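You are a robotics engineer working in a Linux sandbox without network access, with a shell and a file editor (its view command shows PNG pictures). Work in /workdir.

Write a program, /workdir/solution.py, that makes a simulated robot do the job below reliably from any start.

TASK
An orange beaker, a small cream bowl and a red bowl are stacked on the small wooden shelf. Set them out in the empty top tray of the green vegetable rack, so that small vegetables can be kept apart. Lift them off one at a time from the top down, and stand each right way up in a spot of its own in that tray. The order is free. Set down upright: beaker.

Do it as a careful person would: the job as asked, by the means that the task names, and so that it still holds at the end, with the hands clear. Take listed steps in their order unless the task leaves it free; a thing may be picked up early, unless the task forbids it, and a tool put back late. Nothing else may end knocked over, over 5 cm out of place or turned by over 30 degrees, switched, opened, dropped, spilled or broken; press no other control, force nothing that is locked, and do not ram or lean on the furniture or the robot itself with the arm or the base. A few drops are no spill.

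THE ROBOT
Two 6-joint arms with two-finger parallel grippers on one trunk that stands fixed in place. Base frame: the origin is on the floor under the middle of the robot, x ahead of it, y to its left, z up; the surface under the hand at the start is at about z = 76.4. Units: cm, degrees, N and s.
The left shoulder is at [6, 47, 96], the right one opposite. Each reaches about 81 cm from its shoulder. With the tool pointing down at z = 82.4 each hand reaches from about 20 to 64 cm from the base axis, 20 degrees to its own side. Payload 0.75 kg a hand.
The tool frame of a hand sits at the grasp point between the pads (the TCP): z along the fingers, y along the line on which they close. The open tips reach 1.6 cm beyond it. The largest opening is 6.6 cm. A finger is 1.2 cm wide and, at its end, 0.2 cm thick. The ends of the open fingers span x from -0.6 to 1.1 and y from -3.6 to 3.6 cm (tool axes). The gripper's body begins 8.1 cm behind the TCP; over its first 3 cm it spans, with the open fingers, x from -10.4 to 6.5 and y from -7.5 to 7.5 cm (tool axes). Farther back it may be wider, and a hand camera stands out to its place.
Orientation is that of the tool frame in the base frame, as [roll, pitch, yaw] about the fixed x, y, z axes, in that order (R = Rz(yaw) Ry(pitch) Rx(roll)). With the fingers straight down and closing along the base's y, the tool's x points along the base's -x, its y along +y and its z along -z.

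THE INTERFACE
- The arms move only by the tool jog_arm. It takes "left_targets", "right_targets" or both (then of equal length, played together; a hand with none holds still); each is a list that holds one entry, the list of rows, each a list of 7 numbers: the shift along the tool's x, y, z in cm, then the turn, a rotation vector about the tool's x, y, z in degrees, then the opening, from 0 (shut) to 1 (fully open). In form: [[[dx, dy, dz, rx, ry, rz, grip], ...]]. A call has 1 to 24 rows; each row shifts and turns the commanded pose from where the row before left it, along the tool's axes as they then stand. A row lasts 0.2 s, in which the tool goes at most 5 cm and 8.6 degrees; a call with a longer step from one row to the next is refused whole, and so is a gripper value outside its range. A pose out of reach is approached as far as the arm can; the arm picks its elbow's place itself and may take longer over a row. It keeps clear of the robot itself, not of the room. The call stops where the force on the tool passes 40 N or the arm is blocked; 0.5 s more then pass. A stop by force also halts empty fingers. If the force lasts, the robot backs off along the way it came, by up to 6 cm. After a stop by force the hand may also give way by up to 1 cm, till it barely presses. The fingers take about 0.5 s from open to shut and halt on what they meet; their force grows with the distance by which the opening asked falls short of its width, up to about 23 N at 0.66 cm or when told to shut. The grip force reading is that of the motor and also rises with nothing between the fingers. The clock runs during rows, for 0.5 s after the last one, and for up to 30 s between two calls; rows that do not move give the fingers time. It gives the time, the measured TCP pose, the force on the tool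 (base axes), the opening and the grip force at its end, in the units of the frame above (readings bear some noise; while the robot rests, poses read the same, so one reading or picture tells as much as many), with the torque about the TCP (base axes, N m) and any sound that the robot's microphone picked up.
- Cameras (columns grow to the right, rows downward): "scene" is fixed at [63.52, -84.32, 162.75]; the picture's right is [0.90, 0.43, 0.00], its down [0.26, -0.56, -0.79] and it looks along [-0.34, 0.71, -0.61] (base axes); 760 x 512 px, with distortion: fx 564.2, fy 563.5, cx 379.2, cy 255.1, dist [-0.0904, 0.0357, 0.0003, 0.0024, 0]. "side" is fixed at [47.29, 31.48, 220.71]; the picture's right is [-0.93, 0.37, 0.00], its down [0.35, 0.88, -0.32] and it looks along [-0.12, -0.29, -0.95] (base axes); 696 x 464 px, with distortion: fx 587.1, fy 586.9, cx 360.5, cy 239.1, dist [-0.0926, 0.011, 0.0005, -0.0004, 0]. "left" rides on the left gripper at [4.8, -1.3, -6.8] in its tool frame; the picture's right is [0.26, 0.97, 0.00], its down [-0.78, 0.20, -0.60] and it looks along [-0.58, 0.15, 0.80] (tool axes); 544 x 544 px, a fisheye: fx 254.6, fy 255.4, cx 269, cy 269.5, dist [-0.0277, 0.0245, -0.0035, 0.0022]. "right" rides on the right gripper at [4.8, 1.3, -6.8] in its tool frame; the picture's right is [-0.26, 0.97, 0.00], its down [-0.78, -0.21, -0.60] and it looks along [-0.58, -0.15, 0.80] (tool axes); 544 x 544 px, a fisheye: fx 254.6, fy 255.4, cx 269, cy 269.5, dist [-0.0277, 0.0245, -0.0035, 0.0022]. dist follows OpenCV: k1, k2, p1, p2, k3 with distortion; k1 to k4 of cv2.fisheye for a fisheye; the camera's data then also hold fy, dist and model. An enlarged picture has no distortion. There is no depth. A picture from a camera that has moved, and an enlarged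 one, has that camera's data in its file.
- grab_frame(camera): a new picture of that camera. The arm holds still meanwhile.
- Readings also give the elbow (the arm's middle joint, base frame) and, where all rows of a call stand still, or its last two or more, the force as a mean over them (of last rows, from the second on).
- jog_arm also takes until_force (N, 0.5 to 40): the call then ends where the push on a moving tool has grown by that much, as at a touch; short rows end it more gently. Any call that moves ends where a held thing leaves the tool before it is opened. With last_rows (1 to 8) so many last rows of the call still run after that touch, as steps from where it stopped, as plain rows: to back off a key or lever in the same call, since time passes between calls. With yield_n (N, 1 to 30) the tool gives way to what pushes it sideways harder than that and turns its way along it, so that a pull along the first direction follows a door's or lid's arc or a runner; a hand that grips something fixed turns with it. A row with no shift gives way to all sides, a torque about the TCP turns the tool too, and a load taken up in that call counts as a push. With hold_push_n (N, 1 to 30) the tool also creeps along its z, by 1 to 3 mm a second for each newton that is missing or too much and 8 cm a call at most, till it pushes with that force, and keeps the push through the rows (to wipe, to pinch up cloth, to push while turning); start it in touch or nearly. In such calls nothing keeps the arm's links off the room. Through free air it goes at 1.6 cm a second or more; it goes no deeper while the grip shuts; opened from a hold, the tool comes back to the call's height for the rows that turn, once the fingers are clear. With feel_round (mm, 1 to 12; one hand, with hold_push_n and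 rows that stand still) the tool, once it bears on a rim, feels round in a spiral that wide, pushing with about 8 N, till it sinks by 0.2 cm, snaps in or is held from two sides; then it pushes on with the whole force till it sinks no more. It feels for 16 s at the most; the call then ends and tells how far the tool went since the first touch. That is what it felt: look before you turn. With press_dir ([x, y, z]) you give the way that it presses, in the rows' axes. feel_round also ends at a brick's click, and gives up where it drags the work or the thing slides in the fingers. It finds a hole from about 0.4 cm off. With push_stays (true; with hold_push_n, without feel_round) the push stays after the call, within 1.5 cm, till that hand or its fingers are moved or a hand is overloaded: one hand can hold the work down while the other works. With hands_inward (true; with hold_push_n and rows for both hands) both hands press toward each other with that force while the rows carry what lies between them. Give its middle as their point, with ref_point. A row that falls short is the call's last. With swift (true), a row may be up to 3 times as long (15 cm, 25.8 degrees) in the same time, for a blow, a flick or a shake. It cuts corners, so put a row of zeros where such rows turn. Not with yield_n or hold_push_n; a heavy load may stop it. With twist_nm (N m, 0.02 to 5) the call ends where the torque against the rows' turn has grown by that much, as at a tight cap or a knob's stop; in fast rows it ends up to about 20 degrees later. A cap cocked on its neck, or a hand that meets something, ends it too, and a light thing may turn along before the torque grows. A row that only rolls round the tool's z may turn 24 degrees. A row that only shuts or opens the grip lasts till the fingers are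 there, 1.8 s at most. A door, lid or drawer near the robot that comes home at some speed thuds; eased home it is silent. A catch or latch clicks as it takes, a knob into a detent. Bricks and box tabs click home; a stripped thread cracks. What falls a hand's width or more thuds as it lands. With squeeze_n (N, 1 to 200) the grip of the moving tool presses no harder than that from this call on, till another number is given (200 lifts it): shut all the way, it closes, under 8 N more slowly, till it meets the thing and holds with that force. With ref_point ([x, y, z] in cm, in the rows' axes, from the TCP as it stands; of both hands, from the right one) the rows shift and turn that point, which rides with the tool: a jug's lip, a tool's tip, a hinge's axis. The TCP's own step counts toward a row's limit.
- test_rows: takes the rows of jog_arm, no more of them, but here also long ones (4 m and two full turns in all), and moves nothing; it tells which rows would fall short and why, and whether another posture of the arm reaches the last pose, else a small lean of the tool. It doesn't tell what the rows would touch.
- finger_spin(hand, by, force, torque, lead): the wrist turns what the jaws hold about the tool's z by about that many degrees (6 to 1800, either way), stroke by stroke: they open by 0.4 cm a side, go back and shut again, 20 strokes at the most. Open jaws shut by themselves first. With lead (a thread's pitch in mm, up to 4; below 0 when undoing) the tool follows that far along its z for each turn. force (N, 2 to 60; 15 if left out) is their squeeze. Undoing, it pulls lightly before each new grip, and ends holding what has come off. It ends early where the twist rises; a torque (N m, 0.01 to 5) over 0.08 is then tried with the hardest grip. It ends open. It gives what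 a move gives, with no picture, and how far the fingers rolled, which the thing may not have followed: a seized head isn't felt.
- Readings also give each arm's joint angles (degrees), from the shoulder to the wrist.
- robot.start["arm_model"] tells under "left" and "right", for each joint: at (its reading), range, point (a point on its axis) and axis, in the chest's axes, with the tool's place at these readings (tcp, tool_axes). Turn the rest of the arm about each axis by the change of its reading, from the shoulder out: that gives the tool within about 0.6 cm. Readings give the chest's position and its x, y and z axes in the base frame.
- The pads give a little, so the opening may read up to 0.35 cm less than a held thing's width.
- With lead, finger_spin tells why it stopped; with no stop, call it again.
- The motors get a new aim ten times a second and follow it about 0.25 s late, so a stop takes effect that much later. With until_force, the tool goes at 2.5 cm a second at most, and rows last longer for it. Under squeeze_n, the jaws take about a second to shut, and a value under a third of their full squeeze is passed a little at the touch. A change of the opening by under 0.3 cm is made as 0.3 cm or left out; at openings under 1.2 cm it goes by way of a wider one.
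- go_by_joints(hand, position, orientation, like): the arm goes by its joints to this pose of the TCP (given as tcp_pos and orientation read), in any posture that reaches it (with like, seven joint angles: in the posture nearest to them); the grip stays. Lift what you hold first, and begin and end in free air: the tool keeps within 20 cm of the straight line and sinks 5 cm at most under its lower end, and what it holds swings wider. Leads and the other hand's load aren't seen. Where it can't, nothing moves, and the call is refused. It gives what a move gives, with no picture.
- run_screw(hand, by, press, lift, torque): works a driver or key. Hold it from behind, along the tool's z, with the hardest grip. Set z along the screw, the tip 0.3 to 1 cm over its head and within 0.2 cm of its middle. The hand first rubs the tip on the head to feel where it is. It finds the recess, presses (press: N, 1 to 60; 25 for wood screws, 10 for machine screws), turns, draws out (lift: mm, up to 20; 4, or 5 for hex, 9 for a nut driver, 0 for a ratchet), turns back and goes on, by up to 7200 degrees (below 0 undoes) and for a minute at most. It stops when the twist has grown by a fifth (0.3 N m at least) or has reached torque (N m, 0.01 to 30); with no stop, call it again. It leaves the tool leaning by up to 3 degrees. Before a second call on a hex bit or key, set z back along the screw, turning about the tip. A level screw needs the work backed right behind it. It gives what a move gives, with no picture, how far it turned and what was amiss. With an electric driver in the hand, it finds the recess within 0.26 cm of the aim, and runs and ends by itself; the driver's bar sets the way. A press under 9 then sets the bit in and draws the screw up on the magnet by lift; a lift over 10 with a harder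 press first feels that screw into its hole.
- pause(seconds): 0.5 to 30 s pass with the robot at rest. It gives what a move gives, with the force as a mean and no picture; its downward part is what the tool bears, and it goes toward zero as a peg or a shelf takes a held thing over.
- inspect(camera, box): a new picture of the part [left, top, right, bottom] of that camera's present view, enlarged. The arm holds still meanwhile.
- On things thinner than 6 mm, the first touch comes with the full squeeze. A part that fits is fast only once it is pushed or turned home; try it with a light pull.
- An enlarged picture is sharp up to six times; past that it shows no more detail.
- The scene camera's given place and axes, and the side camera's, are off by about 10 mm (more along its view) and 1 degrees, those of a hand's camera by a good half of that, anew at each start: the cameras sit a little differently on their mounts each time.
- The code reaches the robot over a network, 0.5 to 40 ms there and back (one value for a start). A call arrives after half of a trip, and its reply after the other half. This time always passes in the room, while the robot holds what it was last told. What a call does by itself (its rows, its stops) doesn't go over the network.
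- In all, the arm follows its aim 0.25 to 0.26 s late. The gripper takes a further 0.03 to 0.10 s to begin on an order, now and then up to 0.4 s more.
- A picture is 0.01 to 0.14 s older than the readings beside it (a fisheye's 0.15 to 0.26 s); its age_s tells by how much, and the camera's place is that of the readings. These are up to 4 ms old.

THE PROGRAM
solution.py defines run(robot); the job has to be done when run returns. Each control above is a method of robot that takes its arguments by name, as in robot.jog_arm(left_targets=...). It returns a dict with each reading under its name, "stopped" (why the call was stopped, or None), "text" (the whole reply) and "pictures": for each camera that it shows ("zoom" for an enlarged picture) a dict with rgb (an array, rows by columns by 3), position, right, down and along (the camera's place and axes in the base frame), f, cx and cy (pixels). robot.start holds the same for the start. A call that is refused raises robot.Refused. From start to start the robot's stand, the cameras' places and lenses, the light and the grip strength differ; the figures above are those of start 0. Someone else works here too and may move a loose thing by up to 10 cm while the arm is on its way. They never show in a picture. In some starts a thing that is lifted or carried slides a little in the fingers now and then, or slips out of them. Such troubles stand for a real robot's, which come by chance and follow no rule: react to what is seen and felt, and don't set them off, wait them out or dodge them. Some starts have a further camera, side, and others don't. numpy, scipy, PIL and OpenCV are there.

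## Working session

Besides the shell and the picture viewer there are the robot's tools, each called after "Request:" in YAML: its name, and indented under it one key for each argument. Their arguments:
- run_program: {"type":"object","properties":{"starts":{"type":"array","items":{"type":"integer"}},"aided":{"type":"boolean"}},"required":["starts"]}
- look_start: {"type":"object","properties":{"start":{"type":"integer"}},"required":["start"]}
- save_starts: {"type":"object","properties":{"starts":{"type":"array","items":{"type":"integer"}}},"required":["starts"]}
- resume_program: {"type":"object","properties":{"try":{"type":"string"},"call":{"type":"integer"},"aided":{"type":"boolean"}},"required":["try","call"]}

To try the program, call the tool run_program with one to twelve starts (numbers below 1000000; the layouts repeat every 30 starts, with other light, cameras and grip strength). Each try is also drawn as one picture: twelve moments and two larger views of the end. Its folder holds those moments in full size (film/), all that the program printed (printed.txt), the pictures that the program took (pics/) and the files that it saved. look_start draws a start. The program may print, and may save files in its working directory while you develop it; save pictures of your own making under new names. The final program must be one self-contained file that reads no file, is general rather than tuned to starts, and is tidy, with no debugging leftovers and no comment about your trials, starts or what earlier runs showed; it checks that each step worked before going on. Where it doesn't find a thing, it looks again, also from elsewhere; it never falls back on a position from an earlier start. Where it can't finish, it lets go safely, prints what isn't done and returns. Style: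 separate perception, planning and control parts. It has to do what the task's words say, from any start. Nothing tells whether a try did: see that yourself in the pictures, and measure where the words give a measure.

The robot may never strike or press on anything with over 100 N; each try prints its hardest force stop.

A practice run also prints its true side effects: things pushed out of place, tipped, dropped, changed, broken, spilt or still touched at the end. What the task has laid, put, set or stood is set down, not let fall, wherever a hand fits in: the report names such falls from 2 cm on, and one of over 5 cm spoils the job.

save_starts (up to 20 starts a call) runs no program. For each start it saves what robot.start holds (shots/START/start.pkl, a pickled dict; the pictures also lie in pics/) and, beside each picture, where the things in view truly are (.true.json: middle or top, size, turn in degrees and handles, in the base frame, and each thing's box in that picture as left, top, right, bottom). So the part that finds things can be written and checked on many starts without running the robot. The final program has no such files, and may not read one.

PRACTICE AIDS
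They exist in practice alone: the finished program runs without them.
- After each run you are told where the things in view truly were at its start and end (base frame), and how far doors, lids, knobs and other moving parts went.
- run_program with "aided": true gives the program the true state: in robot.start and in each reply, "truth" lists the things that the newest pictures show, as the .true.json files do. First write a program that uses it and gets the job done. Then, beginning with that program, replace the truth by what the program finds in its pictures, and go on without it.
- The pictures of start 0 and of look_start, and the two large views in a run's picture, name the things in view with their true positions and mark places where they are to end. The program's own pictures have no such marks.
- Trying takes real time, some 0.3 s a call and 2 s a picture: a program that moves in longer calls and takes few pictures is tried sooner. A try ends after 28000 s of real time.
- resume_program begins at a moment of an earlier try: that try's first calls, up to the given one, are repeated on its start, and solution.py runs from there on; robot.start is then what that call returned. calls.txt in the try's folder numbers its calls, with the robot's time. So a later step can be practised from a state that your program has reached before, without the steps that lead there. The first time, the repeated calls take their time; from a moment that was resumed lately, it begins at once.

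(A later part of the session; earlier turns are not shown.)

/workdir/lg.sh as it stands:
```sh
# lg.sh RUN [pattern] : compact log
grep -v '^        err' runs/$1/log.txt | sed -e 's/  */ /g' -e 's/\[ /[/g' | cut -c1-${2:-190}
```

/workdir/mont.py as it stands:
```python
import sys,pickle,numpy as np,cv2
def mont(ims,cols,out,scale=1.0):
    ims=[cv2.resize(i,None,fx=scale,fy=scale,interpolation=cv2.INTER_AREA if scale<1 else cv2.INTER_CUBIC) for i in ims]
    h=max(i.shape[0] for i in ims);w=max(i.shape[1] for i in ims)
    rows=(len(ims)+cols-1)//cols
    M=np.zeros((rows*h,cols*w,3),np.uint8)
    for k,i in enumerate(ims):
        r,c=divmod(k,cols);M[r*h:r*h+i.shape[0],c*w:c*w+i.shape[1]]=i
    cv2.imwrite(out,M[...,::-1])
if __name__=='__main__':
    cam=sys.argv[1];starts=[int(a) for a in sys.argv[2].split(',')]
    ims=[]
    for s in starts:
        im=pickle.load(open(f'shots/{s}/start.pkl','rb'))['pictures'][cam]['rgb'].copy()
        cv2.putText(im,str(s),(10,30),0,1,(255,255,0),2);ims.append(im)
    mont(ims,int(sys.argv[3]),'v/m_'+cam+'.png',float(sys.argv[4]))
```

Request:
run_program:
  starts: [57,58,59]
  aided: true

```text
start 57: the program ran to its end; ended at 262 s after 232 calls; force stops 0; side effects: none; picture: runs/024_start57/film.png
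truly, at the start (base frame, cm): beaker middle [39.0, 18.0, 92.9], turned -90.0 degrees; top vegetable tray top [42.0, -26.0, 76.4], turned -90.0 degrees; enamel bowl middle [39.0, 18.0, 90.0], turned -90.0 degrees; enamel bowl middle [39.0, 18.0, 89.5], turned -90.0 degrees; meter key enter middle [53.6, 27.5, 125.4], slid to -0.0 (shut 0.0, open 0.3); rechargeable lantern middle [42.0, 41.0, 111.8], turned -90.0 degrees; kitchen light switch middle [57.8, 15.0, 130.0], turned to 50.0 degrees (shut 0.0, open 50.0); meter key nine middle [53.6, 27.5, 129.1], slid to -0.0 (shut 0.0, open 0.3); meter key zero middle [53.6, 31.0, 125.4], slid to -0.0 (shut 0.0, open 0.3); green lantern button middle [50.1, 25.5, 89.5], slid to -0.0 (shut 0.0, open 0.3); rechargeable lantern middle [54.5, 25.5, 96.4], turned -90.0 degrees; meter key six middle [53.6, 27.5, 132.8], slid to -0.0 (shut 0.0, open 0.3); meter key eight middle [53.6, 31.0, 129.1], slid to -0.0 (shut 0.0, open 0.3); meter key clear middle [53.6, 34.5, 125.4], slid to -0.0 (shut 0.0, open 0.3); meter key five middle [53.6, 31.0, 132.8], slid to -0.0 (shut 0.0, open 0.3); meter key three middle [53.6, 27.5, 136.5], slid to -0.0 (shut 0.0, open 0.3)
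truly, at the end (base frame, cm): beaker middle [42.5, -45.6, 81.4], turned -157.0 degrees; top vegetable tray top [42.0, -26.0, 76.4], turned -90.0 degrees; enamel bowl middle [42.0, -31.7, 79.2], turned 179.0 degrees; enamel bowl middle [40.6, -17.0, 79.4], turned 165.0 degrees; rechargeable lantern middle [42.0, 41.0, 111.8], turned -90.0 degrees; meter key enter middle [53.6, 27.5, 125.4], slid to -0.0 (shut 0.0, open 0.3); meter key zero middle [53.6, 31.0, 125.4], slid to -0.0 (shut 0.0, open 0.3); meter key clear middle [53.6, 34.5, 125.4], slid to -0.0 (shut 0.0, open 0.3); meter key nine middle [53.6, 27.5, 129.1], slid to -0.0 (shut 0.0, open 0.3); meter key eight middle [53.6, 31.0, 129.1], slid to -0.0 (shut 0.0, open 0.3); meter key seven middle [53.6, 34.5, 129.1], slid to -0.0 (shut 0.0, open 0.3); meter key six middle [53.6, 27.5, 132.8], slid to -0.0 (shut 0.0, open 0.3); meter key five middle [53.6, 31.0, 132.8], slid to -0.0 (shut 0.0, open 0.3); meter key four middle [53.6, 34.5, 132.8], slid to -0.0 (shut 0.0, open 0.3); meter key three middle [53.6, 27.5, 136.5], slid to -0.0 (shut 0.0, open 0.3); green lantern button middle [50.1, 25.5, 89.5], slid to -0.0 (shut 0.0, open 0.3)
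truly, parts that move: meter key enter slides from 0 (shut) to 3 (open) mm: -0 at the start, -0 to -0 on the way, -0 at the end; kitchen light switch turns from 0 (shut) to 50 (open) degrees: 50 at the start, 50 to 50 on the way, 50 at the end; meter key nine slides from 0 (shut) to 3 (open) mm: -0 at the start, -0 to -0 on the way, -0 at the end; meter key zero slides from 0 (shut) to 3 (open) mm: -0 at the start, -0 to -0 on the way, -0 at the end; green lantern button slides from 0 (shut) to 3 (open) mm: -0 at the start, -0 to -0 on the way, -0 at the end; meter key six slides from 0 (shut) to 3 (open) mm: -0 at the start, -0 to -0 on the way, -0 at the end; meter key eight slides from 0 (shut) to 3 (open) mm: -0 at the start, -0 to -0 on the way, -0 at the end; meter key clear slides from 0 (shut) to 3 (open) mm: -0 at the start, -0 to -0 on the way, -0 at the end
scenario {'ware': 'beaker', 'nth': 2, 'rise': 4, 'tilt': -55, 'dir': 90}
Trouble: the beaker is not in the hand
Done.

start 58: the program ran to its end; ended at 328 s after 285 calls; force stops 0; side effects: none; picture: runs/024_start58/film.png
truly, at the start (base frame, cm): beaker middle [39.0, 18.0, 92.9], turned -90.0 degrees; top vegetable tray top [42.0, -26.0, 76.4], turned -90.0 degrees; enamel bowl middle [39.0, 18.0, 90.0], turned -90.0 degrees; enamel bowl middle [39.0, 18.0, 89.5], turned -90.0 degrees; kitchen light switch middle [57.8, 15.0, 130.0], turned to 50.0 degrees (shut 0.0, open 50.0); meter key enter middle [53.6, 27.5, 125.4], slid to -0.0 (shut 0.0, open 0.3); orange lantern button middle [37.6, 41.0, 104.9], slid to -0.0 (shut 0.0, open 0.3); green lantern button middle [50.1, 25.5, 89.5], slid to -0.0 (shut 0.0, open 0.3); meter key zero middle [53.6, 31.0, 125.4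], slid to -0.0 (shut 0.0, open 0.3); rechargeable lantern middle [42.0, 41.0, 111.8], turned -90.0 degrees; rechargeable lantern middle [54.5, 25.5, 96.4], turned -90.0 degrees; meter key clear middle [53.6, 34.5, 125.4], slid to -0.0 (shut 0.0, open 0.3); galley light switch middle [57.8, 15.0, 142.0], turned to 50.0 degrees (shut 0.0, open 50.0)
truly, at the end (base frame, cm): beaker middle [39.7, -45.8, 81.4], turned 160.0 degrees; top vegetable tray top [42.0, -26.0, 76.4], turned -90.0 degrees; enamel bowl middle [42.0, -31.4, 79.2], turned 128.0 degrees; enamel bowl middle [42.3, -11.5, 79.4], turned 174.0 degrees; orange lantern button middle [37.6, 41.0, 104.9], slid to -0.0 (shut 0.0, open 0.3); rechargeable lantern middle [42.0, 41.0, 111.8], turned -90.0 degrees; green lantern button middle [50.1, 25.5, 89.5], slid to -0.0 (shut 0.0, open 0.3); rechargeable lantern middle [54.5, 25.5, 96.4], turned -90.0 degrees
truly, parts that move: kitchen light switch turns from 0 (shut) to 50 (open) degrees: 50 at the start, 50 to 50 on the way, 50 at the end; meter key enter slides from 0 (shut) to 3 (open) mm: -0 at the start, -0 to -0 on the way, -0 at the end; orange lantern button slides from 0 (shut) to 3 (open) mm: -0 at the start, -0 to -0 on the way, -0 at the end; green lantern button slides from 0 (shut) to 3 (open) mm: -0 at the start, -0 to -0 on the way, -0 at the end; meter key zero slides from 0 (shut) to 3 (open) mm: -0 at the start, -0 to -0 on the way, -0 at the end; meter key clear slides from 0 (shut) to 3 (open) mm: -0 at the start, -0 to -0 on the way, -0 at the end; galley light switch turns from 0 (shut) to 50 (open) degrees: 50 at the start, 50 to 50 on the way, 50 at the end; battery charge switch turns from 0 (shut) to 50 (open) degrees: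 -0 at the start, -0 to -0 on the way, -0 at the end
scenario {'ware': 'beaker', 'nth': 1, 'rise': 8, 'tilt': 55, 'dir': 0}
Trouble: the beaker is not in the hand
Trouble: the cream bowl is not in the hand
Done.

start 59: the program ran to its end; ended at 304 s after 233 calls; force stops 0; side effects: none; picture: runs/024_start59/film.png
truly, at the start (base frame, cm): beaker middle [39.0, 18.0, 92.9], turned -90.0 degrees; top vegetable tray top [42.0, -26.0, 76.4], turned -90.0 degrees; enamel bowl middle [39.0, 18.0, 90.0], turned -90.0 degrees; enamel bowl middle [39.0, 18.0, 89.5], turned -90.0 degrees; meter key enter middle [53.6, 27.5, 125.4], slid to -0.0 (shut 0.0, open 0.3); kitchen light switch middle [57.8, 15.0, 130.0], turned to 50.0 degrees (shut 0.0, open 50.0); orange lantern button middle [37.8, 40.8, 104.9], slid to -0.0 (shut 0.0, open 0.3); meter key nine middle [53.6, 27.5, 129.1], slid to -0.0 (shut 0.0, open 0.3); rechargeable lantern middle [42.1, 41.2, 111.8], turned -85.0 degrees; meter key zero middle [53.6, 31.0, 125.4], slid to -0.0 (shut 0.0, open 0.3); green lantern button middle [50.1, 25.5, 89.5], slid to -0.0 (shut 0.0, open 0.3); rechargeable lantern middle [54.5, 25.5, 96.4], turned -90.0 degrees; meter key six middle [53.6, 27.5, 132.8], slid to -0.0 (shut 0.0, open 0.3); meter key eight middle [53.6, 31.0, 129.1], slid to -0.0 (shut 0.0, open 0.3); meter key clear middle [53.6, 34.5, 125.4], slid to -0.0 (shut 0.0, open 0.3)
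truly, at the end (base frame, cm): beaker middle [42.4, -45.1, 81.4], turned 71.0 degrees; top vegetable tray top [42.0, -26.0, 76.4], turned -90.0 degrees; enamel bowl middle [41.2, -32.3, 79.2], turned -120.0 degrees; enamel bowl middle [43.3, -12.5, 79.4], turned 170.0 degrees; orange lantern button middle [37.8, 40.8, 104.9], slid to -0.0 (shut 0.0, open 0.3); rechargeable lantern middle [42.1, 41.2, 111.8], turned -85.0 degrees; meter key enter middle [53.6, 27.5, 125.4], slid to -0.0 (shut 0.0, open 0.3); meter key zero middle [53.6, 31.0, 125.4], slid to -0.0 (shut 0.0, open 0.3); meter key clear middle [53.6, 34.5, 125.4], slid to -0.0 (shut 0.0, open 0.3); meter key nine middle [53.6, 27.5, 129.1], slid to -0.0 (shut 0.0, open 0.3); meter key eight middle [53.6, 31.0, 129.1], slid to -0.0 (shut 0.0, open 0.3); meter key six middle [53.6, 27.5, 132.8], slid to -0.0 (shut 0.0, open 0.3); battery charge switch middle [31.8, 56.0, 93.0], turned to -0.0 degrees (shut 0.0, open 50.0); green lantern button middle [50.1, 25.5, 89.5], slid to -0.0 (shut 0.0, open 0.3); rechargeable lantern middle [54.5, 25.5, 96.4], turned -90.0 degrees; kitchen light switch middle [57.8, 15.0, 130.0], turned to 50.0 degrees (shut 0.0, open 50.0)
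truly, parts that move: meter key enter slides from 0 (shut) to 3 (open) mm: -0 at the start, -0 to -0 on the way, -0 at the end; kitchen light switch turns from 0 (shut) to 50 (open) degrees: 50 at the start, 50 to 50 on the way, 50 at the end; orange lantern button slides from 0 (shut) to 3 (open) mm: -0 at the start, -0 to -0 on the way, -0 at the end; meter key nine slides from 0 (shut) to 3 (open) mm: -0 at the start, -0 to -0 on the way, -0 at the end; meter key zero slides from 0 (shut) to 3 (open) mm: -0 at the start, -0 to -0 on the way, -0 at the end; green lantern button slides from 0 (shut) to 3 (open) mm: -0 at the start, -0 to -0 on the way, -0 at the end; meter key six slides from 0 (shut) to 3 (open) mm: -0 at the start, -0 to -0 on the way, -0 at the end; meter key eight slides from 0 (shut) to 3 (open) mm: -0 at the start, -0 to -0 on the way, -0 at the end
scenario {'ware': 'beaker', 'nth': 2, 'rise': 4, 'tilt': 60, 'dir': 0}
Trouble: the beaker is not in the hand
Done.
```

```bash
cd /workdir && awk 'length>120' sol.py; for s in 57 58 59; do echo == $s; sh lg.sh 024_start$s 170 | grep -A60 DROPPED | grep -E 'RIM|PLAN|FALLEN|PRINT|DROPPED' | head -16; done; echo; sh lg.sh 024_start58 170 | grep -B22 'cream bowl is not in the hand'
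```

```text
    for by_joints, pull, rise in product((False,) if held else (False, True), (0.0, 4.0, 9.0), (0, 2, 4, 7, 10, 14, 19)):
== 57
DROPPED {'ware': 'beaker', 'nth': 2, 'rise': 4, 'tilt': -55, 'dir': 90}
 RIM beaker NONE [42.1, -10.8, 81.4]
PRINT Trouble: the beaker is not in the hand
 RIM beaker [42. -11.08 86.21] tilt 0.3 sup 1.00 ext 1.00 pinch [2.1 12.02 22.77] [-0.12 0.01 -0.99] true [42.1 -10.8 81.4] tilt 0
 RIM cream bowl NONE [39.0, 18.0, 90.0]
 RIM red bowl NONE [39.0, 18.0, 89.5]
 RIM cream bowl [37.4 17.83 92.79] tilt 7.1 sup 1.00 ext 1.00 pinch [1.35 -4.43 17.21] [0.1 0.04 -0.99] true [39. 18. 90.] tilt 0
 RIM red bowl [37.4 17.92 92.81] tilt 6.3 sup 1.00 ext 1.00 pinch [1.42 -5.95 17.39] [0.1 0. -1. ] true [39. 18. 89.5] tilt 0
PLAN beaker Grip(hand='right', azimuth=165, lean=0)
 RIM beaker [42.29 -10.74 86.67] tilt 2.0 sup 0.99 ext 0.80 pinch [0.51 0.11 5.09] [-0.01 -0.05 -1. ] true [42.1 -10.8 81.4] tilt 0
 RIM beaker [42.21 -10.68 86.71] tilt 1.7 sup 0.99 ext 0.77 pinch [0.4 -0.02 2.81] [0.02 -0.07 -1. ] true [42.1 -10.8 81.4] tilt 0
 RIM beaker [42.01 -10.58 86.66] tilt 1.6 sup 0.99 ext 0.67 pinch [0.45 0.24 -1.02] [-0. -0.08 -1. ] true [42.1 -10.8 81.4] tilt 0
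 RIM beaker [42.09 -10.71 86.57] tilt 2.6 sup 0.98 ext 0.42 pinch [0.41 0.13 -0.97] [0.01 -0.06 -1. ] true [42.2 -10.9 81.4] tilt 1
 RIM beaker [42.17 -10.63 89.51] tilt 2.5 sup 1.00 ext 0.42 pinch [0.42 0.14 -0.97] [0.01 -0.05 -1. ] true [42.2 -10.8 84.4] tilt 1
 RIM beaker [42.2 -45.86 89.98] tilt 1.7 sup 0.96 ext 0.41 pinch [0.42 0.14 -0.98] [0.02 -0.05 -1. ] true [42.3 -45.5 84.9] tilt 3
 RIM beaker [41.82 -45.98 88.81] tilt 1.6 sup 0.98 ext 0.42 pinch [0.42 0.14 -0.97] [0.01 -0.05 -1. ] true [41.7 -45.8 83.8] tilt 2
== 58
DROPPED {'ware': 'beaker', 'nth': 1, 'rise': 8, 'tilt': 55, 'dir': 0}
 RIM beaker [36.54 16.78 101.37] tilt 27.6 sup 0.62 ext 0.28 pinch [0.47 -0.21 1.57] [0.36 0.36 -0.86] true [39.2 18.3 92.9] tilt 0
PRINT Trouble: the beaker is not in the hand
 RIM beaker NONE [39.2, 18.3, 92.9]
 RIM cream bowl NONE [38.9, 17.9, 90.0]
 RIM red bowl NONE [39.0, 18.0, 89.5]
 RIM beaker [38.72 18.14 98.28] tilt 1.8 sup 0.97 ext 0.97 pinch [-2.17 -0.58 11.6 ] [-0.03 0.13 -0.99] true [39.2 18.3 92.9] tilt 0
 RIM cream bowl [38.34 17.73 92.99] tilt 0.8 sup 0.77 ext 0.57 pinch [-3.85 2.67 17.53] [-0.05 0.13 -0.99] true [38.9 17.9 90. ] tilt 0
 RIM red bowl [38.43 17.85 93. ] tilt 1.5 sup 1.00 ext 1.00 pinch [-4.92 3.36 17.57] [-0.04 0.12 -0.99] true [39. 18. 89.5] tilt 0
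PLAN beaker Grip(hand='left', azimuth=165, lean=10)
 RIM beaker [38.66 18.28 97.94] tilt 1.7 sup 0.85 ext 0.76 pinch [0.4 -0.15 5.33] [0.08 0.17 -0.98] true [39.2 18.3 92.9] tilt 0
 RIM beaker [38.83 18.41 98.01] tilt 3.8 sup 0.74 ext 0.60 pinch [0.3 -0.17 1.34] [0.16 0.17 -0.97] true [39.2 18.3 92.9] tilt 0
 RIM beaker [38.73 18.51 97.99] tilt 2.7 sup 0.82 ext 0.68 pinch [0.34 -0.91 2.86] [0.01 0.29 -0.96] true [39.3 18.3 92.9] tilt 0
 RIM beaker [38.9 18.56 97.92] tilt 2.6 sup 0.70 ext 0.51 pinch [0.46 0.15 -1.07] [0.03 0.28 -0.96] true [39.3 18.3 92.9] tilt 0
 RIM beaker NONE [39.7, 17.3, 93.4]
 RIM beaker NONE [39.1, 19.3, 100.2]
== 59
DROPPED {'ware': 'beaker', 'nth': 2, 'rise': 4, 'tilt': 60, 'dir': 0}
 RIM beaker NONE [42.3, -10.7, 79.7]
PRINT Trouble: the beaker is not in the hand
 RIM beaker NONE [42.3, -10.7, 79.7]
 RIM cream bowl NONE [39.0, 18.0, 90.0]
 RIM red bowl NONE [39.0, 18.0, 89.5]
 RIM beaker NONE [42.3, -10.7, 79.7]
 RIM cream bowl [39.11 16.5 92.79] tilt 6.0 sup 1.00 ext 1.00 pinch [-3.43 -2.97 17.66] [0.09 -0.01 -1. ] true [39. 18. 90.] tilt 0
 RIM red bowl [39.02 16.58 92.87] tilt 3.9 sup 0.97 ext 0.97 pinch [-4.9 -3.54 18.26] [0.01 -0.09 -1. ] true [39. 18. 89.5] tilt 0
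 FALLEN
 RIM beaker NONE [42.3, -10.7, 79.7]
 RIM beaker NONE [42.3, -10.7, 79.7]
 FALLEN
 RIM beaker NONE [42.3, -10.7, 79.7]
 RIM beaker NONE [42.3, -10.7, 79.7]
 FALLEN

 #125 grab_frame left pic 34
 RIM cream bowl [39.24 17.52 92.4 ] tilt 3.2 sup 0.99 ext 0.67 pinch [0.47 -0.34 5.64] [0.17 0.23 -0.96] true [39.5 17.7 90. ] tilt 0
 #126 t153 left rows 4 p [35.21 11.98 96.88] gap 1.34 gf 0.0 F [1.8 -3.7 6.8] 
 #127 grab_frame left pic 35
 RIM cream bowl [39.39 17.62 92.45] tilt 3.0 sup 0.99 ext 0.75 pinch [0.48 0.3 4.29] [0.11 0.21 -0.97] true [39.5 17.7 90. ] tilt 0
 #128 t155 left rows 4 p [35.6 12.91 95.32] gap 1.34 gf 0.1 F [13.4 -18.9 2.1] 
 #129 t156 left rows 3 p [35.12 13.67 95.81] gap 1.34 gf 0.1 F [12.8 -17. 1.8] 
 #130 t157 left rows 2 p [34.62 14. 95.5 ] gap 1.34 gf 0.0 F [12.7 -15.9 2. ] 
 #131 t158 left rows 2 p [34.48 14.14 95.56] gap 1.34 gf 0.0 F [12.9 -15. -0.2] 
 #132 grab_frame left pic 36
 RIM cream bowl [39.3 17.62 92.48] tilt 2.7 sup 0.97 ext 0.65 pinch [0.4 -0.25 2.8 ] [0.08 0.21 -0.97] true [39.5 17.7 90. ] tilt 0
 #133 t160 left rows 5 p [34.63 13.51 93.69] gap 1.33 gf 0.3 F [-7.3 9. 4.4] 
 #134 t160 left rows 2 p [34.78 13.88 93.14] gap 1.32 gf 0.0 F [10.7 -15.9 5.5] 
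 #135 t161 left rows 2 p [34.67 14.38 93.29] gap 1.34 gf 0.1 F [10.4 -16.3 -0.3] 
 #136 t162 left rows 2 p [34.45 14.59 93.81] gap 1.34 gf 0.3 F [4. -5.1 -6.1] 
 #137 t163 left rows 2 p [34.54 14.23 93.9 ] gap 1.34 gf 0.1 F [2. -2.2 -5.5] 
 #138 t165 left rows 5 p [34.94 13.72 92.15] gap 1.33 gf 0.1 F [-2.9 4.5 5.7] 
 #139 grab_frame left pic 37
 RIM cream bowl NONE [40.5, 18.5, 91.8]
 #140 t166 left rows 3 p [35.01 13.67 92.07] gap 0.0 gf 24.4 F [1.1 -0.9 6.8] 
 #141 grab_frame left pic 38
 RIM cream bowl NONE [40.2, 18.5, 90.8]
PRINT Trouble: the cream bowl is not in the hand
```

View /workdir/runs/024_start59/film.png

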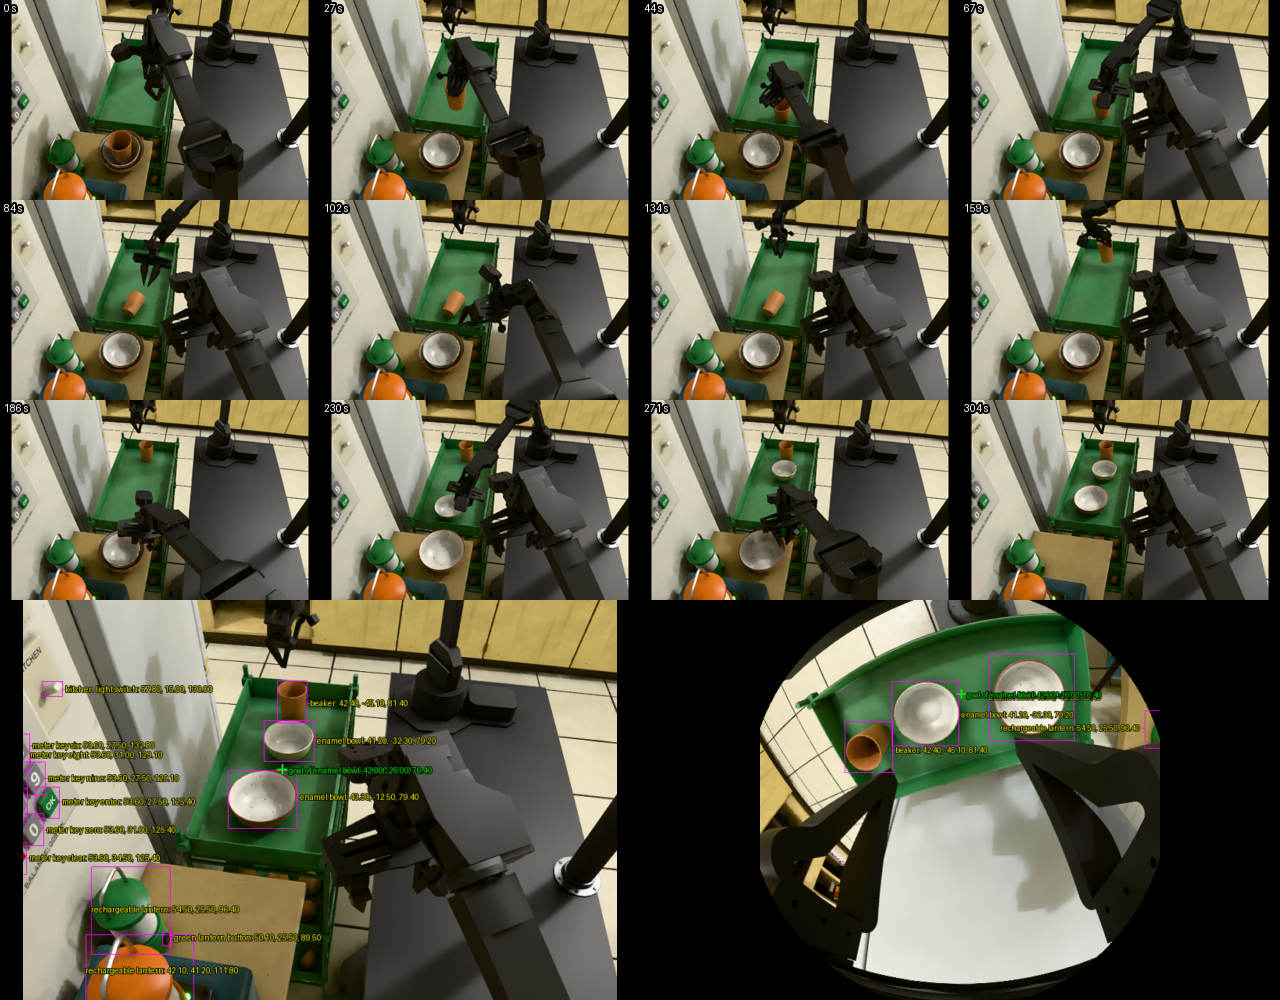

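```bash
cd /workdir && sed -e 's/  */ /g' -e 's/\[ /[/g' runs/024_start58/log.txt | awk '/PLAN cream/{c++} c==1' | head -48 | cut -c1-170; tail -1 runs/024_start58/log.txt; python3 show.py 024_start58 125,127,132,139,141, 0.95
```

```text
PLAN cream bowl Grip(hand='left', azimuth=210, lean=10)
 #123 t147 right rows 10 p [39.33 -26.71 109.75] gap 6.58 gf 0.2 F [-12.2 -10.7 -10.6] 
 err [-0.08 -0.36 0.01] 0.5 lead [-1.04 1.03 -1. -0.8 ] elbow 80
 #124 t152 left rows 19 p [34.34 13.35 98.2 ] gap 1.34 gf 0.0 F [-10.8 15.9 -3.7] 
 err [0.48 -1.5 -0.77] 2.1 lead [12.35 13.94 -17.12 -16.07] elbow 73
 #125 grab_frame left pic 34
 RIM cream bowl [39.24 17.52 92.4 ] tilt 3.2 sup 0.99 ext 0.67 pinch [0.47 -0.34 5.64] [0.17 0.23 -0.96] true [39.5 17.7 90. ] tilt 0
 #126 t153 left rows 4 p [35.21 11.98 96.88] gap 1.34 gf 0.0 F [1.8 -3.7 6.8] 
 err [0.95 -2.04 1.34] 3.4 lead [10.8 13.5 -15.12 -14.07] elbow 74
 #127 grab_frame left pic 35
 RIM cream bowl [39.39 17.62 92.45] tilt 3.0 sup 0.99 ext 0.75 pinch [0.48 0.3 4.29] [0.11 0.21 -0.97] true [39.5 17.7 90. ] tilt 0
 #128 t155 left rows 4 p [35.6 12.91 95.32] gap 1.34 gf 0.1 F [13.4 -18.9 2.1] 
 err [1.19 -1.19 -0.24] 1.0 lead [8.8 11.5 -13.12 -12.07] elbow 78
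 #129 t156 left rows 3 p [35.12 13.67 95.81] gap 1.34 gf 0.1 F [12.8 -17. 1.8] 
 err [0.71 -0.43 0.25] 1.5 lead [8.41 11.11 -11.98 -10.93] elbow 82
 #130 t157 left rows 2 p [34.62 14. 95.5 ] gap 1.34 gf 0.0 F [12.7 -15.9 2. ] 
 err [0.21 -0.1 -0.06] 0.2 lead [7.92 10.62 -11.36 -10.31] elbow 84
 #131 t158 left rows 2 p [34.48 14.14 95.56] gap 1.34 gf 0.0 F [12.9 -15. -0.2] 
 err [0.06 0.03 0.06] 0.5 lead [8.23 10.62 -11.36 -10.67] elbow 84
 #132 grab_frame left pic 36
 RIM cream bowl [39.3 17.62 92.48] tilt 2.7 sup 0.97 ext 0.65 pinch [0.4 -0.25 2.8 ] [0.08 0.21 -0.97] true [39.5 17.7 90. ] tilt 0
 #133 t160 left rows 5 p [34.63 13.51 93.69] gap 1.33 gf 0.3 F [-7.3 9. 4.4] 
 err [0.09 -0.76 -0.1 ] 1.0 lead [8.23 8.98 -9.72 -8.67] elbow 84
 #134 t160 left rows 2 p [34.78 13.88 93.14] gap 1.32 gf 0.0 F [10.7 -15.9 5.5] 
 err [0.24 -0.39 -0.65] 0.2 lead [7.05 8.98 -9.15 -8.1 ] elbow 86
 #135 t161 left rows 2 p [34.67 14.38 93.29] gap 1.34 gf 0.1 F [10.4 -16.3 -0.3] 
 err [0.13 0.11 -0.5 ] 0.2 lead [6.67 8.98 -9.15 -8.51] elbow 87
 #136 t162 left rows 2 p [34.45 14.59 93.81] gap 1.34 gf 0.3 F [4. -5.1 -6.1] 
 err [-0.09 0.32 0.02] 0.4 lead [7.1 8.98 -9.78 -8.73] elbow 87
 #137 t163 left rows 2 p [34.54 14.23 93.9 ] gap 1.34 gf 0.1 F [2. -2.2 -5.5] 
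 err [-0.01 -0.04 0.13] 0.2 lead [7.22 8.98 -9.68 -8.73] elbow 87
 #138 t165 left rows 5 p [34.94 13.72 92.15] gap 1.33 gf 0.1 F [-2.9 4.5 5.7] 
 err [0.16 -0.7 0.04] 0.5 lead [7.22 8.98 -9.68 -8.73] elbow 87
 #139 grab_frame left pic 37
 RIM cream bowl NONE [40.5, 18.5, 91.8]
 #140 t166 left rows 3 p [35.01 13.67 92.07] gap 0.0 gf 24.4 F [1.1 -0.9 6.8] 
 #141 grab_frame left pic 38
 RIM cream bowl NONE [40.2, 18.5, 90.8]
PRINT Trouble: the cream bowl is not in the hand
 #142 t168 left rows 3 p [35.04 13.64 92.02] gap 1.39 gf 0.1 F [-1.1 1.9 3.6] 
 #143 t170 left rows 7 p [34.68 14.99 97.68] gap 1.4 gf 0.1 F [-1.4 0.9 -9.2] 
 err [-0.36 1.35 -0.34] 1.4 lead [9.08 10.84 -11.68 -10.73] elbow 83
 #144 t173 left rows 11 p [18. 32.3 113.8] gap 6.6 gf 0.0 F [7.1 -6.2 6.5] 
 err [0.8 6.37 -1.72] 2.6 lead [11.08 12.84 -13.68 -12.73] elbow 103
 #145 grab_frame right pic 39
 TRAY [41.42 -27.13 76.56] 88.6 [-1.05 1.03 0. ] 115.2
 RIM beaker [38.65 -46.41 86.64] tilt 2.0 sup 1.00 ext 1.00 pinch [2.99 -16.29 23.18] [-0.13 0.03 -0.99] true [39.7 -45.8 81.4] tilt 0
 RIM cream bowl NONE [41.0, 11.2, 91.2]
mounts [('left', array([-0.61, -0.43,  0.96]), 0.88), ('right', array([ 0.25, -0.04,  0.22]), 0.98)] real s 462
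```

View /workdir/v/a.png

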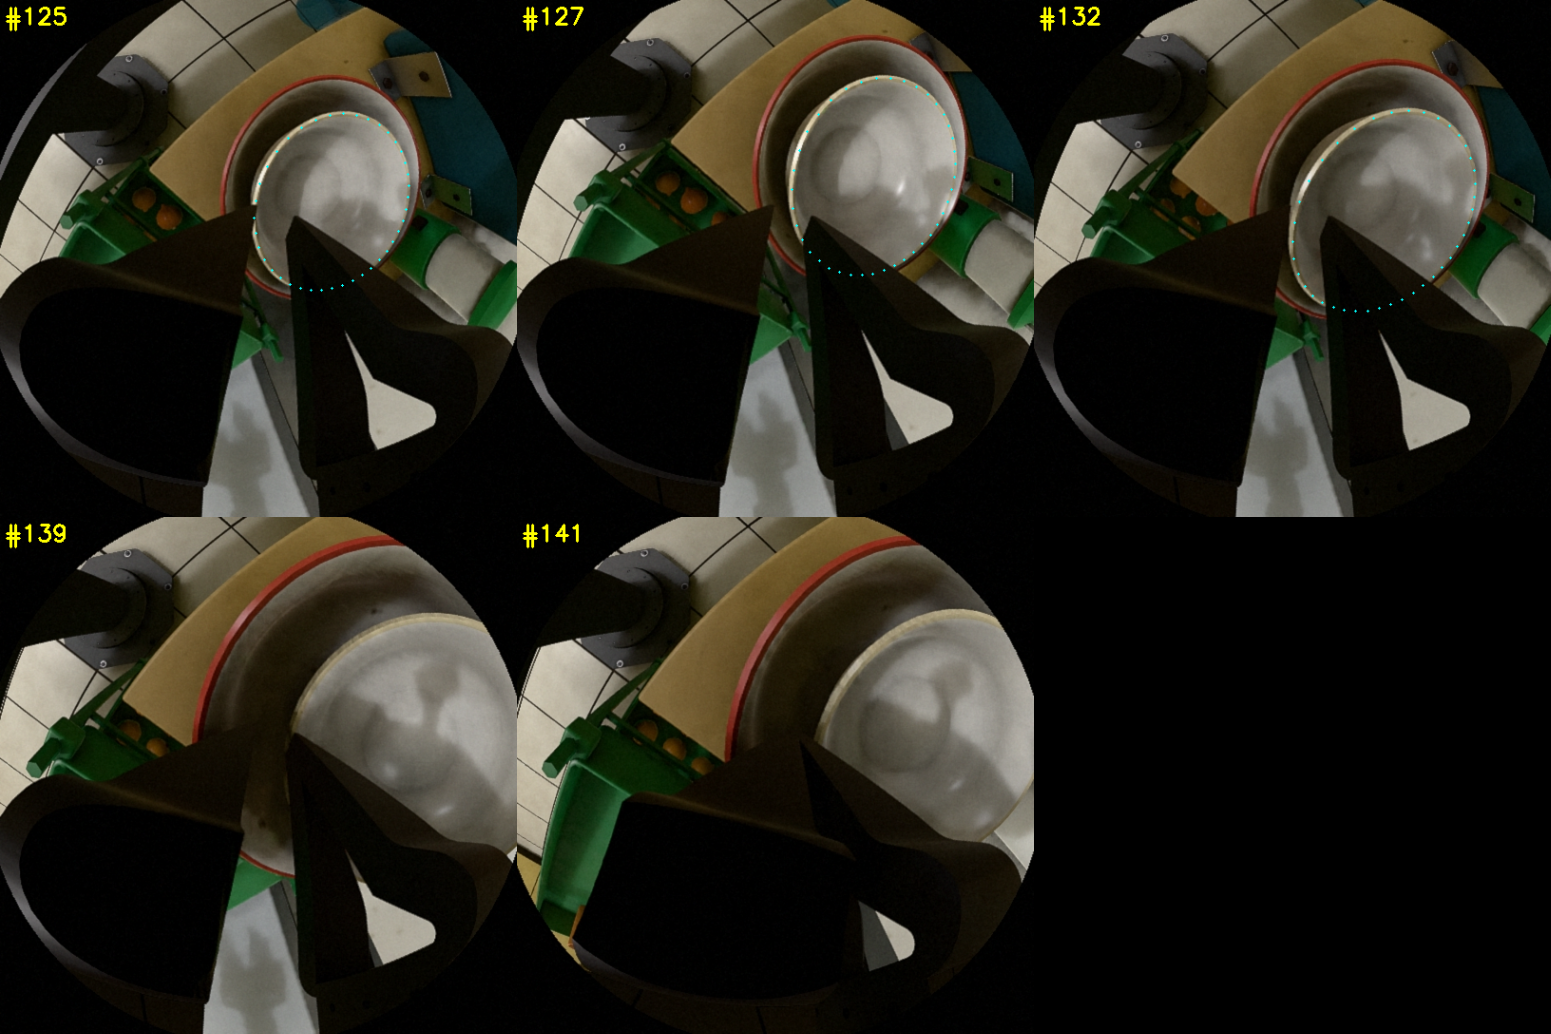

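```bash
cd /workdir && sed -e 's/  */ /g' -e 's/\[ /[/g' runs/024_start58/log.txt > /tmp/l58; grep -n DROPPED /tmp/l58; sed -n '30,100p' /tmp/l58 | grep -v grab_frame | cut -c1-150; echo ......; awk '/#144 /{c=1} c' /tmp/l58 | grep -v grab_frame | head -40 | cut -c1-170
```

```text
52:DROPPED {'ware': 'beaker', 'nth': 1, 'rise': 8, 'tilt': 55, 'dir': 0}
 err [0.02 -0.01 -0.1 ] 0.2 lead [-1.17 1. -0.27 -0.2 ] elbow 86
 #14 t18 left rows 5 p [34.99 18.45 99.52] gap 2.19 gf 0.0 F [1. -3.2 6.6] 
 err [0.11 -0.1 0.28] 0.2 lead [-1.17 0.96 -0.27 0.41] elbow 87
 #15 t19 left rows 2 p [34.85 18.64 99.28] gap 2.19 gf 0.0 F [4.4 -2.5 4.5] 
 err [-0.01 0.14 -0.24] 0.3 lead [-1.17 0.89 -0.27 0.03] elbow 88
 #16 t21 left rows 6 p [34.94 18.47 97.28] gap 2.19 gf 0.0 F [3.5 -3. 7.4] 
 err [0.03 -0.06 0.14] 0.2 lead [-1.17 0.89 -0.27 0.03] elbow 90
 RIM beaker [38.53 18.2 97.82] tilt 3.5 sup 0.86 ext 0.51 pinch [0.52 0.22 -0.71] [0.15 0.09 -0.98] true [39. 18. 92.9] tilt 0
 #18 t22 left rows 1 p [34.95 18.44 97.04] gap 2.19 gf 0.0 F [1.7 -2.4 6.1] 
 #19 t23 left rows 3 p [35.02 18.41 96.97] gap 0.37 gf 32.7 F [3.9 -4.6 9.7] 
 RIM beaker [38.19 18.13 97.82] tilt 1.5 sup 0.84 ext 0.36 pinch [0.42 -0.14 -0.87] [0.14 0.05 -0.99] true [38.7 17.9 93. ] tilt 3
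 #21 t27 left rows 13 p [34.65 18.66 104.76] gap 0.35 gf 32.9 F [-1.2 1.9 -9.9] 
 err [-0.16 0.27 -0.17] 0.7 lead [-0.92 1.13 -0.95 -0.65] elbow 79
 #22 t32 left rows 24 p [34.72 16.48 103.64] gap 0.35 gf 32.7 F [-12.5 23. -9. ] 
 #23 t34 left rows 17 p [34.68 16.31 103.33] gap 0.35 gf 33.2 F [2.7 -4.3 4.9] 
 err [0.03 1.07 0.26] 17.5 lead [1.08 3.13 -2.95 -2.65] elbow 53
 #24 t35 left rows 3 p [34.69 16.36 103.34] gap 2.55 gf 0.0 F [2.4 -2.9 4.5] 
 #25 t37 left rows 4 p [33.76 16.75 103.95] gap 2.55 gf 0.0 F [8.6 -17.6 2.9] 
 err [-0.93 0.39 -1.39] 13.2 lead [3.08 5.13 -4.95 -4.65] elbow 64
 #26 t38 left rows 3 p [33.74 16.77 104.04] gap 0.0 gf 26.1 F [2.6 -3.3 -3.7] 
DROPPED {'ware': 'beaker', 'nth': 1, 'rise': 8, 'tilt': 55, 'dir': 0}
 RIM beaker [36.54 16.78 101.37] tilt 27.6 sup 0.62 ext 0.28 pinch [0.47 -0.21 1.57] [0.36 0.36 -0.86] true [39.2 18.3 92.9] tilt 0
PRINT Trouble: the beaker is not in the hand
 #28 t42 left rows 16 p [17.57 30.77 113.07] gap 6.56 gf 0.1 F [5.6 -7.8 8.2] 
 err [0.37 4.84 -2.45] 15.2 lead [5.08 7.13 -6.95 -6.65] elbow 109
 TRAY [41.47 -26.95 76.61] 88.4 [-0.87 0.97 0. ] 115.2
 RIM beaker NONE [39.2, 18.3, 92.9]
 RIM cream bowl NONE [38.9, 17.9, 90.0]
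 RIM red bowl NONE [39.0, 18.0, 89.5]
 #30 t48 left rows 20 p [37.6 19.46 109.78] gap 6.56 gf 0.1 F [-12.4 10.5 -10.1] 
 err [-0.9 1.52 -1.96] 10.2 lead [7.08 9.13 -8.95 -8.65] elbow 73
 RIM beaker [38.72 18.14 98.28] tilt 1.8 sup 0.97 ext 0.97 pinch [-2.17 -0.58 11.6 ] [-0.03 0.13 -0.99] true [39.2 18.3 92.9] tilt 0
 RIM cream bowl [38.34 17.73 92.99] tilt 0.8 sup 0.77 ext 0.57 pinch [-3.85 2.67 17.53] [-0.05 0.13 -0.99] true [38.9 17.9 90. ] tilt 0
 RIM red bowl [38.43 17.85 93. ] tilt 1.5 sup 1.00 ext 1.00 pinch [-4.92 3.36 17.57] [-0.04 0.12 -0.99] true [39. 18. 89.5] tilt 0
PLAN beaker Grip(hand='left', azimuth=165, lean=10)
 #32 t52 left rows 12 p [34.43 17.28 103.27] gap 2.22 gf 0.2 F [-9.1 12.4 -7.6] 
 err [-0.84 -1.28 -0.95] 8.6 lead [9.08 11.13 -10.95 -10.65] elbow 87
 RIM beaker [38.66 18.28 97.94] tilt 1.7 sup 0.85 ext 0.76 pinch [0.4 -0.15 5.33] [0.08 0.17 -0.98] true [39.2 18.3 92.9] tilt 0
 #34 t54 left rows 8 p [35.5 16.98 99.59] gap 2.22 gf 0.1 F [-11.8 13. -5.5] 
 err [0.49 -1.75 -1.27] 5.5 lead [9.08 11.01 -12.95 -11.9 ] elbow 87
 RIM beaker [38.83 18.41 98.01] tilt 3.8 sup 0.74 ext 0.60 pinch [0.3 -0.17 1.34] [0.16 0.17 -0.97] true [39.2 18.3 92.9] tilt 0
 #36 t56 left rows 4 p [36.4 18.32 100.4 ] gap 2.22 gf 0.0 F [10.6 -14.9 3.7] 
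 err [1.09 -0.59 -0.67] 4.1 lead [9.35 11.01 -13.64 -13.64] elbow 91
 #37 t57 left rows 3 p [36.31 18.24 101.29] gap 2.22 gf 0.0 F [12.7 -13.8 3.7] 
 err [1. -0.67 0.22] 3.5 lead [9.47 11.01 -13.64 -13.63] elbow 93
 #38 t58 left rows 3 p [35.95 18.32 101.17] gap 2.22 gf 0.0 F [11.8 -12.5 4.3] 
 err [0.64 -0.59 0.1 ] 2.4 lead [9.41 11.01 -13.65 -13.65] elbow 96
 #39 t59 left rows 2 p [35.46 18.79 101.14] gap 2.22 gf 0.0 F [11.9 -13.6 4.2] 
 err [0.15 -0.12 0.07] 0.4 lead [9.3 11.01 -13.65 -13.43] elbow 98
 RIM beaker [38.73 18.51 97.99] tilt 2.7 sup 0.82 ext 0.68 pinch [0.34 -0.91 2.86] [0.01 0.29 -0.96] true [39.3 18.3 92.9] tilt 0
 #41 t60 left rows 2 p [35.19 18.82 101.08] gap 2.22 gf 0.0 F [11.7 -11.6 1.2] 
 err [0.12 -0.09 0.05] 0.6 lead [9.38 11.01 -13.65 -13.52] elbow 98
 #42 t61 left rows 2 p [35.04 18.89 101.01] gap 2.22 gf 0.1 F [12.6 -12.9 2. ] 
 err [-0.03 -0.02 -0.04] 0.1 lead [9.43 11.01 -13.66 -13.66] elbow 98
 #43 t63 left rows 5 p [35.48 18.05 99.39] gap 2.22 gf 0.1 F [1.5 -1.1 7. ] 
 err [0.31 -0.88 0.25] 0.9 lead [9.43 9.94 -12.98 -11.93] elbow 99
 #44 t64 left rows 2 p [35.21 18.73 98.4 ] gap 2.22 gf 0.1 F [8.4 -11.1 4. ] 
 err [0.04 -0.2 -0.74] 1.3 lead [7.99 9.94 -12.46 -11.41] elbow 101
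 #45 t65 left rows 2 p [35.13 19.31 98.9 ] gap 2.22 gf 0.1 F [2.2 -2.2 -7.1] 
 err [-0.04 0.38 -0.24] 0.5 lead [8.22 9.94 -13.12 -12.07] elbow 101
 #46 t66 left rows 2 p [35.24 18.9 99.03] gap 2.22 gf 0.0 F [2.6 -4.1 -4.6] 
 err [0.03 -0.02 0.09] 0.4 lead [8.35 9.94 -13.12 -12.07] elbow 101
 #47 t67 left rows 5 p [35.52 18.03 97.05] gap 2.22 gf 0.1 F [2. -2.2 7.3] 
......
 #144 t173 left rows 11 p [18. 32.3 113.8] gap 6.6 gf 0.0 F [7.1 -6.2 6.5] 
 err [0.8 6.37 -1.72] 2.6 lead [11.08 12.84 -13.68 -12.73] elbow 103
 TRAY [41.42 -27.13 76.56] 88.6 [-1.05 1.03 0. ] 115.2
 RIM beaker [38.65 -46.41 86.64] tilt 2.0 sup 1.00 ext 1.00 pinch [2.99 -16.29 23.18] [-0.13 0.03 -0.99] true [39.7 -45.8 81.4] tilt 0
 RIM cream bowl NONE [41.0, 11.2, 91.2]
 RIM red bowl NONE [39.9, 13.3, 89.5]
 #146 t178 left rows 20 p [36.23 20.43 108.66] gap 6.6 gf 0.0 F [-11.3 10.2 -8. ] 
 err [-2.27 2.49 -3.08] 6.6 lead [13.08 14.84 -15.68 -14.73] elbow 68
 RIM cream bowl [39.56 11.98 93.79] tilt 33.6 sup 1.00 ext 0.88 pinch [-0.24 4.66 16.11] [0.42 -0.31 -0.85] true [41. 11.2 91.2] tilt 34
 RIM red bowl [38.58 13.02 93.03] tilt 2.9 sup 0.94 ext 0.63 pinch [0.28 1.63 15.61] [-0.04 -0.07 -1. ] true [39.9 13.3 89.5] tilt 0
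PLAN cream bowl Grip(hand='left', azimuth=180, lean=10)
 #148 t183 left rows 14 p [32.81 12.84 99.26] gap 1.38 gf 0.1 F [-12. 12. -3.8] 
 err [-2.62 -1.07 -2.39] 13.1 lead [11.08 12.84 -13.68 -12.73] elbow 83
 RIM cream bowl [39.82 11.93 94.1 ] tilt 32.4 sup 0.99 ext 0.56 pinch [0.25 3. 5.81] [0.26 -0.46 -0.85] true [41. 11.2 91.2] tilt 34
 #150 t189 left rows 24 p [32.86 10.02 94.47] gap 1.38 gf 0.1 F [10.2 -14.4 -0.2] 
 #151 t190 left rows 4 p [33.56 9.85 94.45] gap 1.38 gf 0.2 F [9.4 -13.7 -0.5] 
 err [0.42 -2.69 -1.03] 1.9 lead [9.08 10.84 -11.68 -10.73] elbow 109
 RIM cream bowl [40.24 12.61 93.39] tilt 32.1 sup 0.89 ext 0.58 pinch [0.75 0.86 2. ] [0.13 0.12 -0.98] true [41. 11.2 91.2] tilt 34
 #153 t192 left rows 5 p [34.43 10.96 93.46] gap 1.36 gf 0.0 F [6.2 -14.7 1.6] 
 err [0.99 -1.95 -0.61] 2.4 lead [7.08 9.78 -9.78 -8.73] elbow 112
 #154 t193 left rows 4 p [34.35 12.23 93.26] gap 1.36 gf 0.1 F [7.5 -13.9 -0.6] 
 err [0.91 -0.68 -0.81] 2.6 lead [5.08 7.78 -7.91 -6.86] elbow 114
 #155 t194 left rows 3 p [33.53 13.26 93.29] gap 1.36 gf 0.0 F [10.4 -12.7 -2.6] 
 err [0.09 0.35 -0.78] 1.7 lead [4.5 7.2 -7.91 -7.68] elbow 117
 #156 t195 left rows 2 p [33.03 13.57 93.56] gap 1.38 gf 0.0 F [0.6 0.3 -10.6] 
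 err [-0.41 0.66 -0.51] 1.6 lead [4.82 7.2 -8.9 -7.85] elbow 116
 RIM cream bowl [39. 12.09 92.46] tilt 1.5 sup 0.98 ext 0.53 pinch [0.46 0.08 1.08] [-0.37 0.36 -0.85] true [38.8 11.9 90. ] tilt 0
 #158 t197 left rows 4 p [32.63 11.71 95.49] gap 1.38 gf 0.1 F [-6.1 14.1 -3.5] 
 err [-0.15 0.21 0.23] 0.1 lead [5.11 7.81 -9.22 -8.17] elbow 111
 RIM cream bowl [38.79 12.06 92.54] tilt 1.2 sup 1.00 ext 0.68 pinch [0.57 -0.72 2.82] [-0.37 0.37 -0.85] true [38.9 11.8 90. ] tilt 0
 #160 t198 left rows 5 p [32.94 10.99 93.53] gap 1.36 gf 0.1 F [-1.4 1.7 7. ] 
 err [-0.01 -0.53 -0.1 ] 0.6 lead [5.11 6.8 -8.07 -7.02] elbow 112
 #161 t200 left rows 2 p [33.09 11.5 93.4 ] gap 1.36 gf 0.0 F [-1.4 1.7 4.3] 
 err [0.05 0.02 -0.05] 0.2 lead [5.11 6.7 -8.02 -6.97] elbow 111
 #162 t201 left rows 4 p [33.38 11.07 92.02] gap 1.36 gf 0.1 F [-2.1 0.1 6.6] 
 err [0.09 -0.49 0.06] 0.3 lead [5.11 6.7 -8.02 -6.97] elbow 112
 RIM cream bowl [38.09 12. 93.14] tilt 8.2 sup 0.95 ext 0.47 pinch [0.46 -0.57 -0.76] [-0.34 0.25 -0.91] true [38.5 11.7 90.6] tilt 9
 #164 t202 left rows 1 p [33.41 11. 91.83] gap 1.38 gf 0.0 F [-2.7 0.7 7.3] 
 #165 t203 left rows 3 p [33.56 11.05 91.69] gap 0.24 gf 33.1 F [0.4 -1.3 4.3] 
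 RIM cream bowl [38.37 12.46 93.46] tilt 9.8 sup 0.95 ext 0.31 pinch [0.52 -0.2 -1.22] [-0.32 0.23 -0.92] true [38.9 12.2 90.9] tilt 10
```

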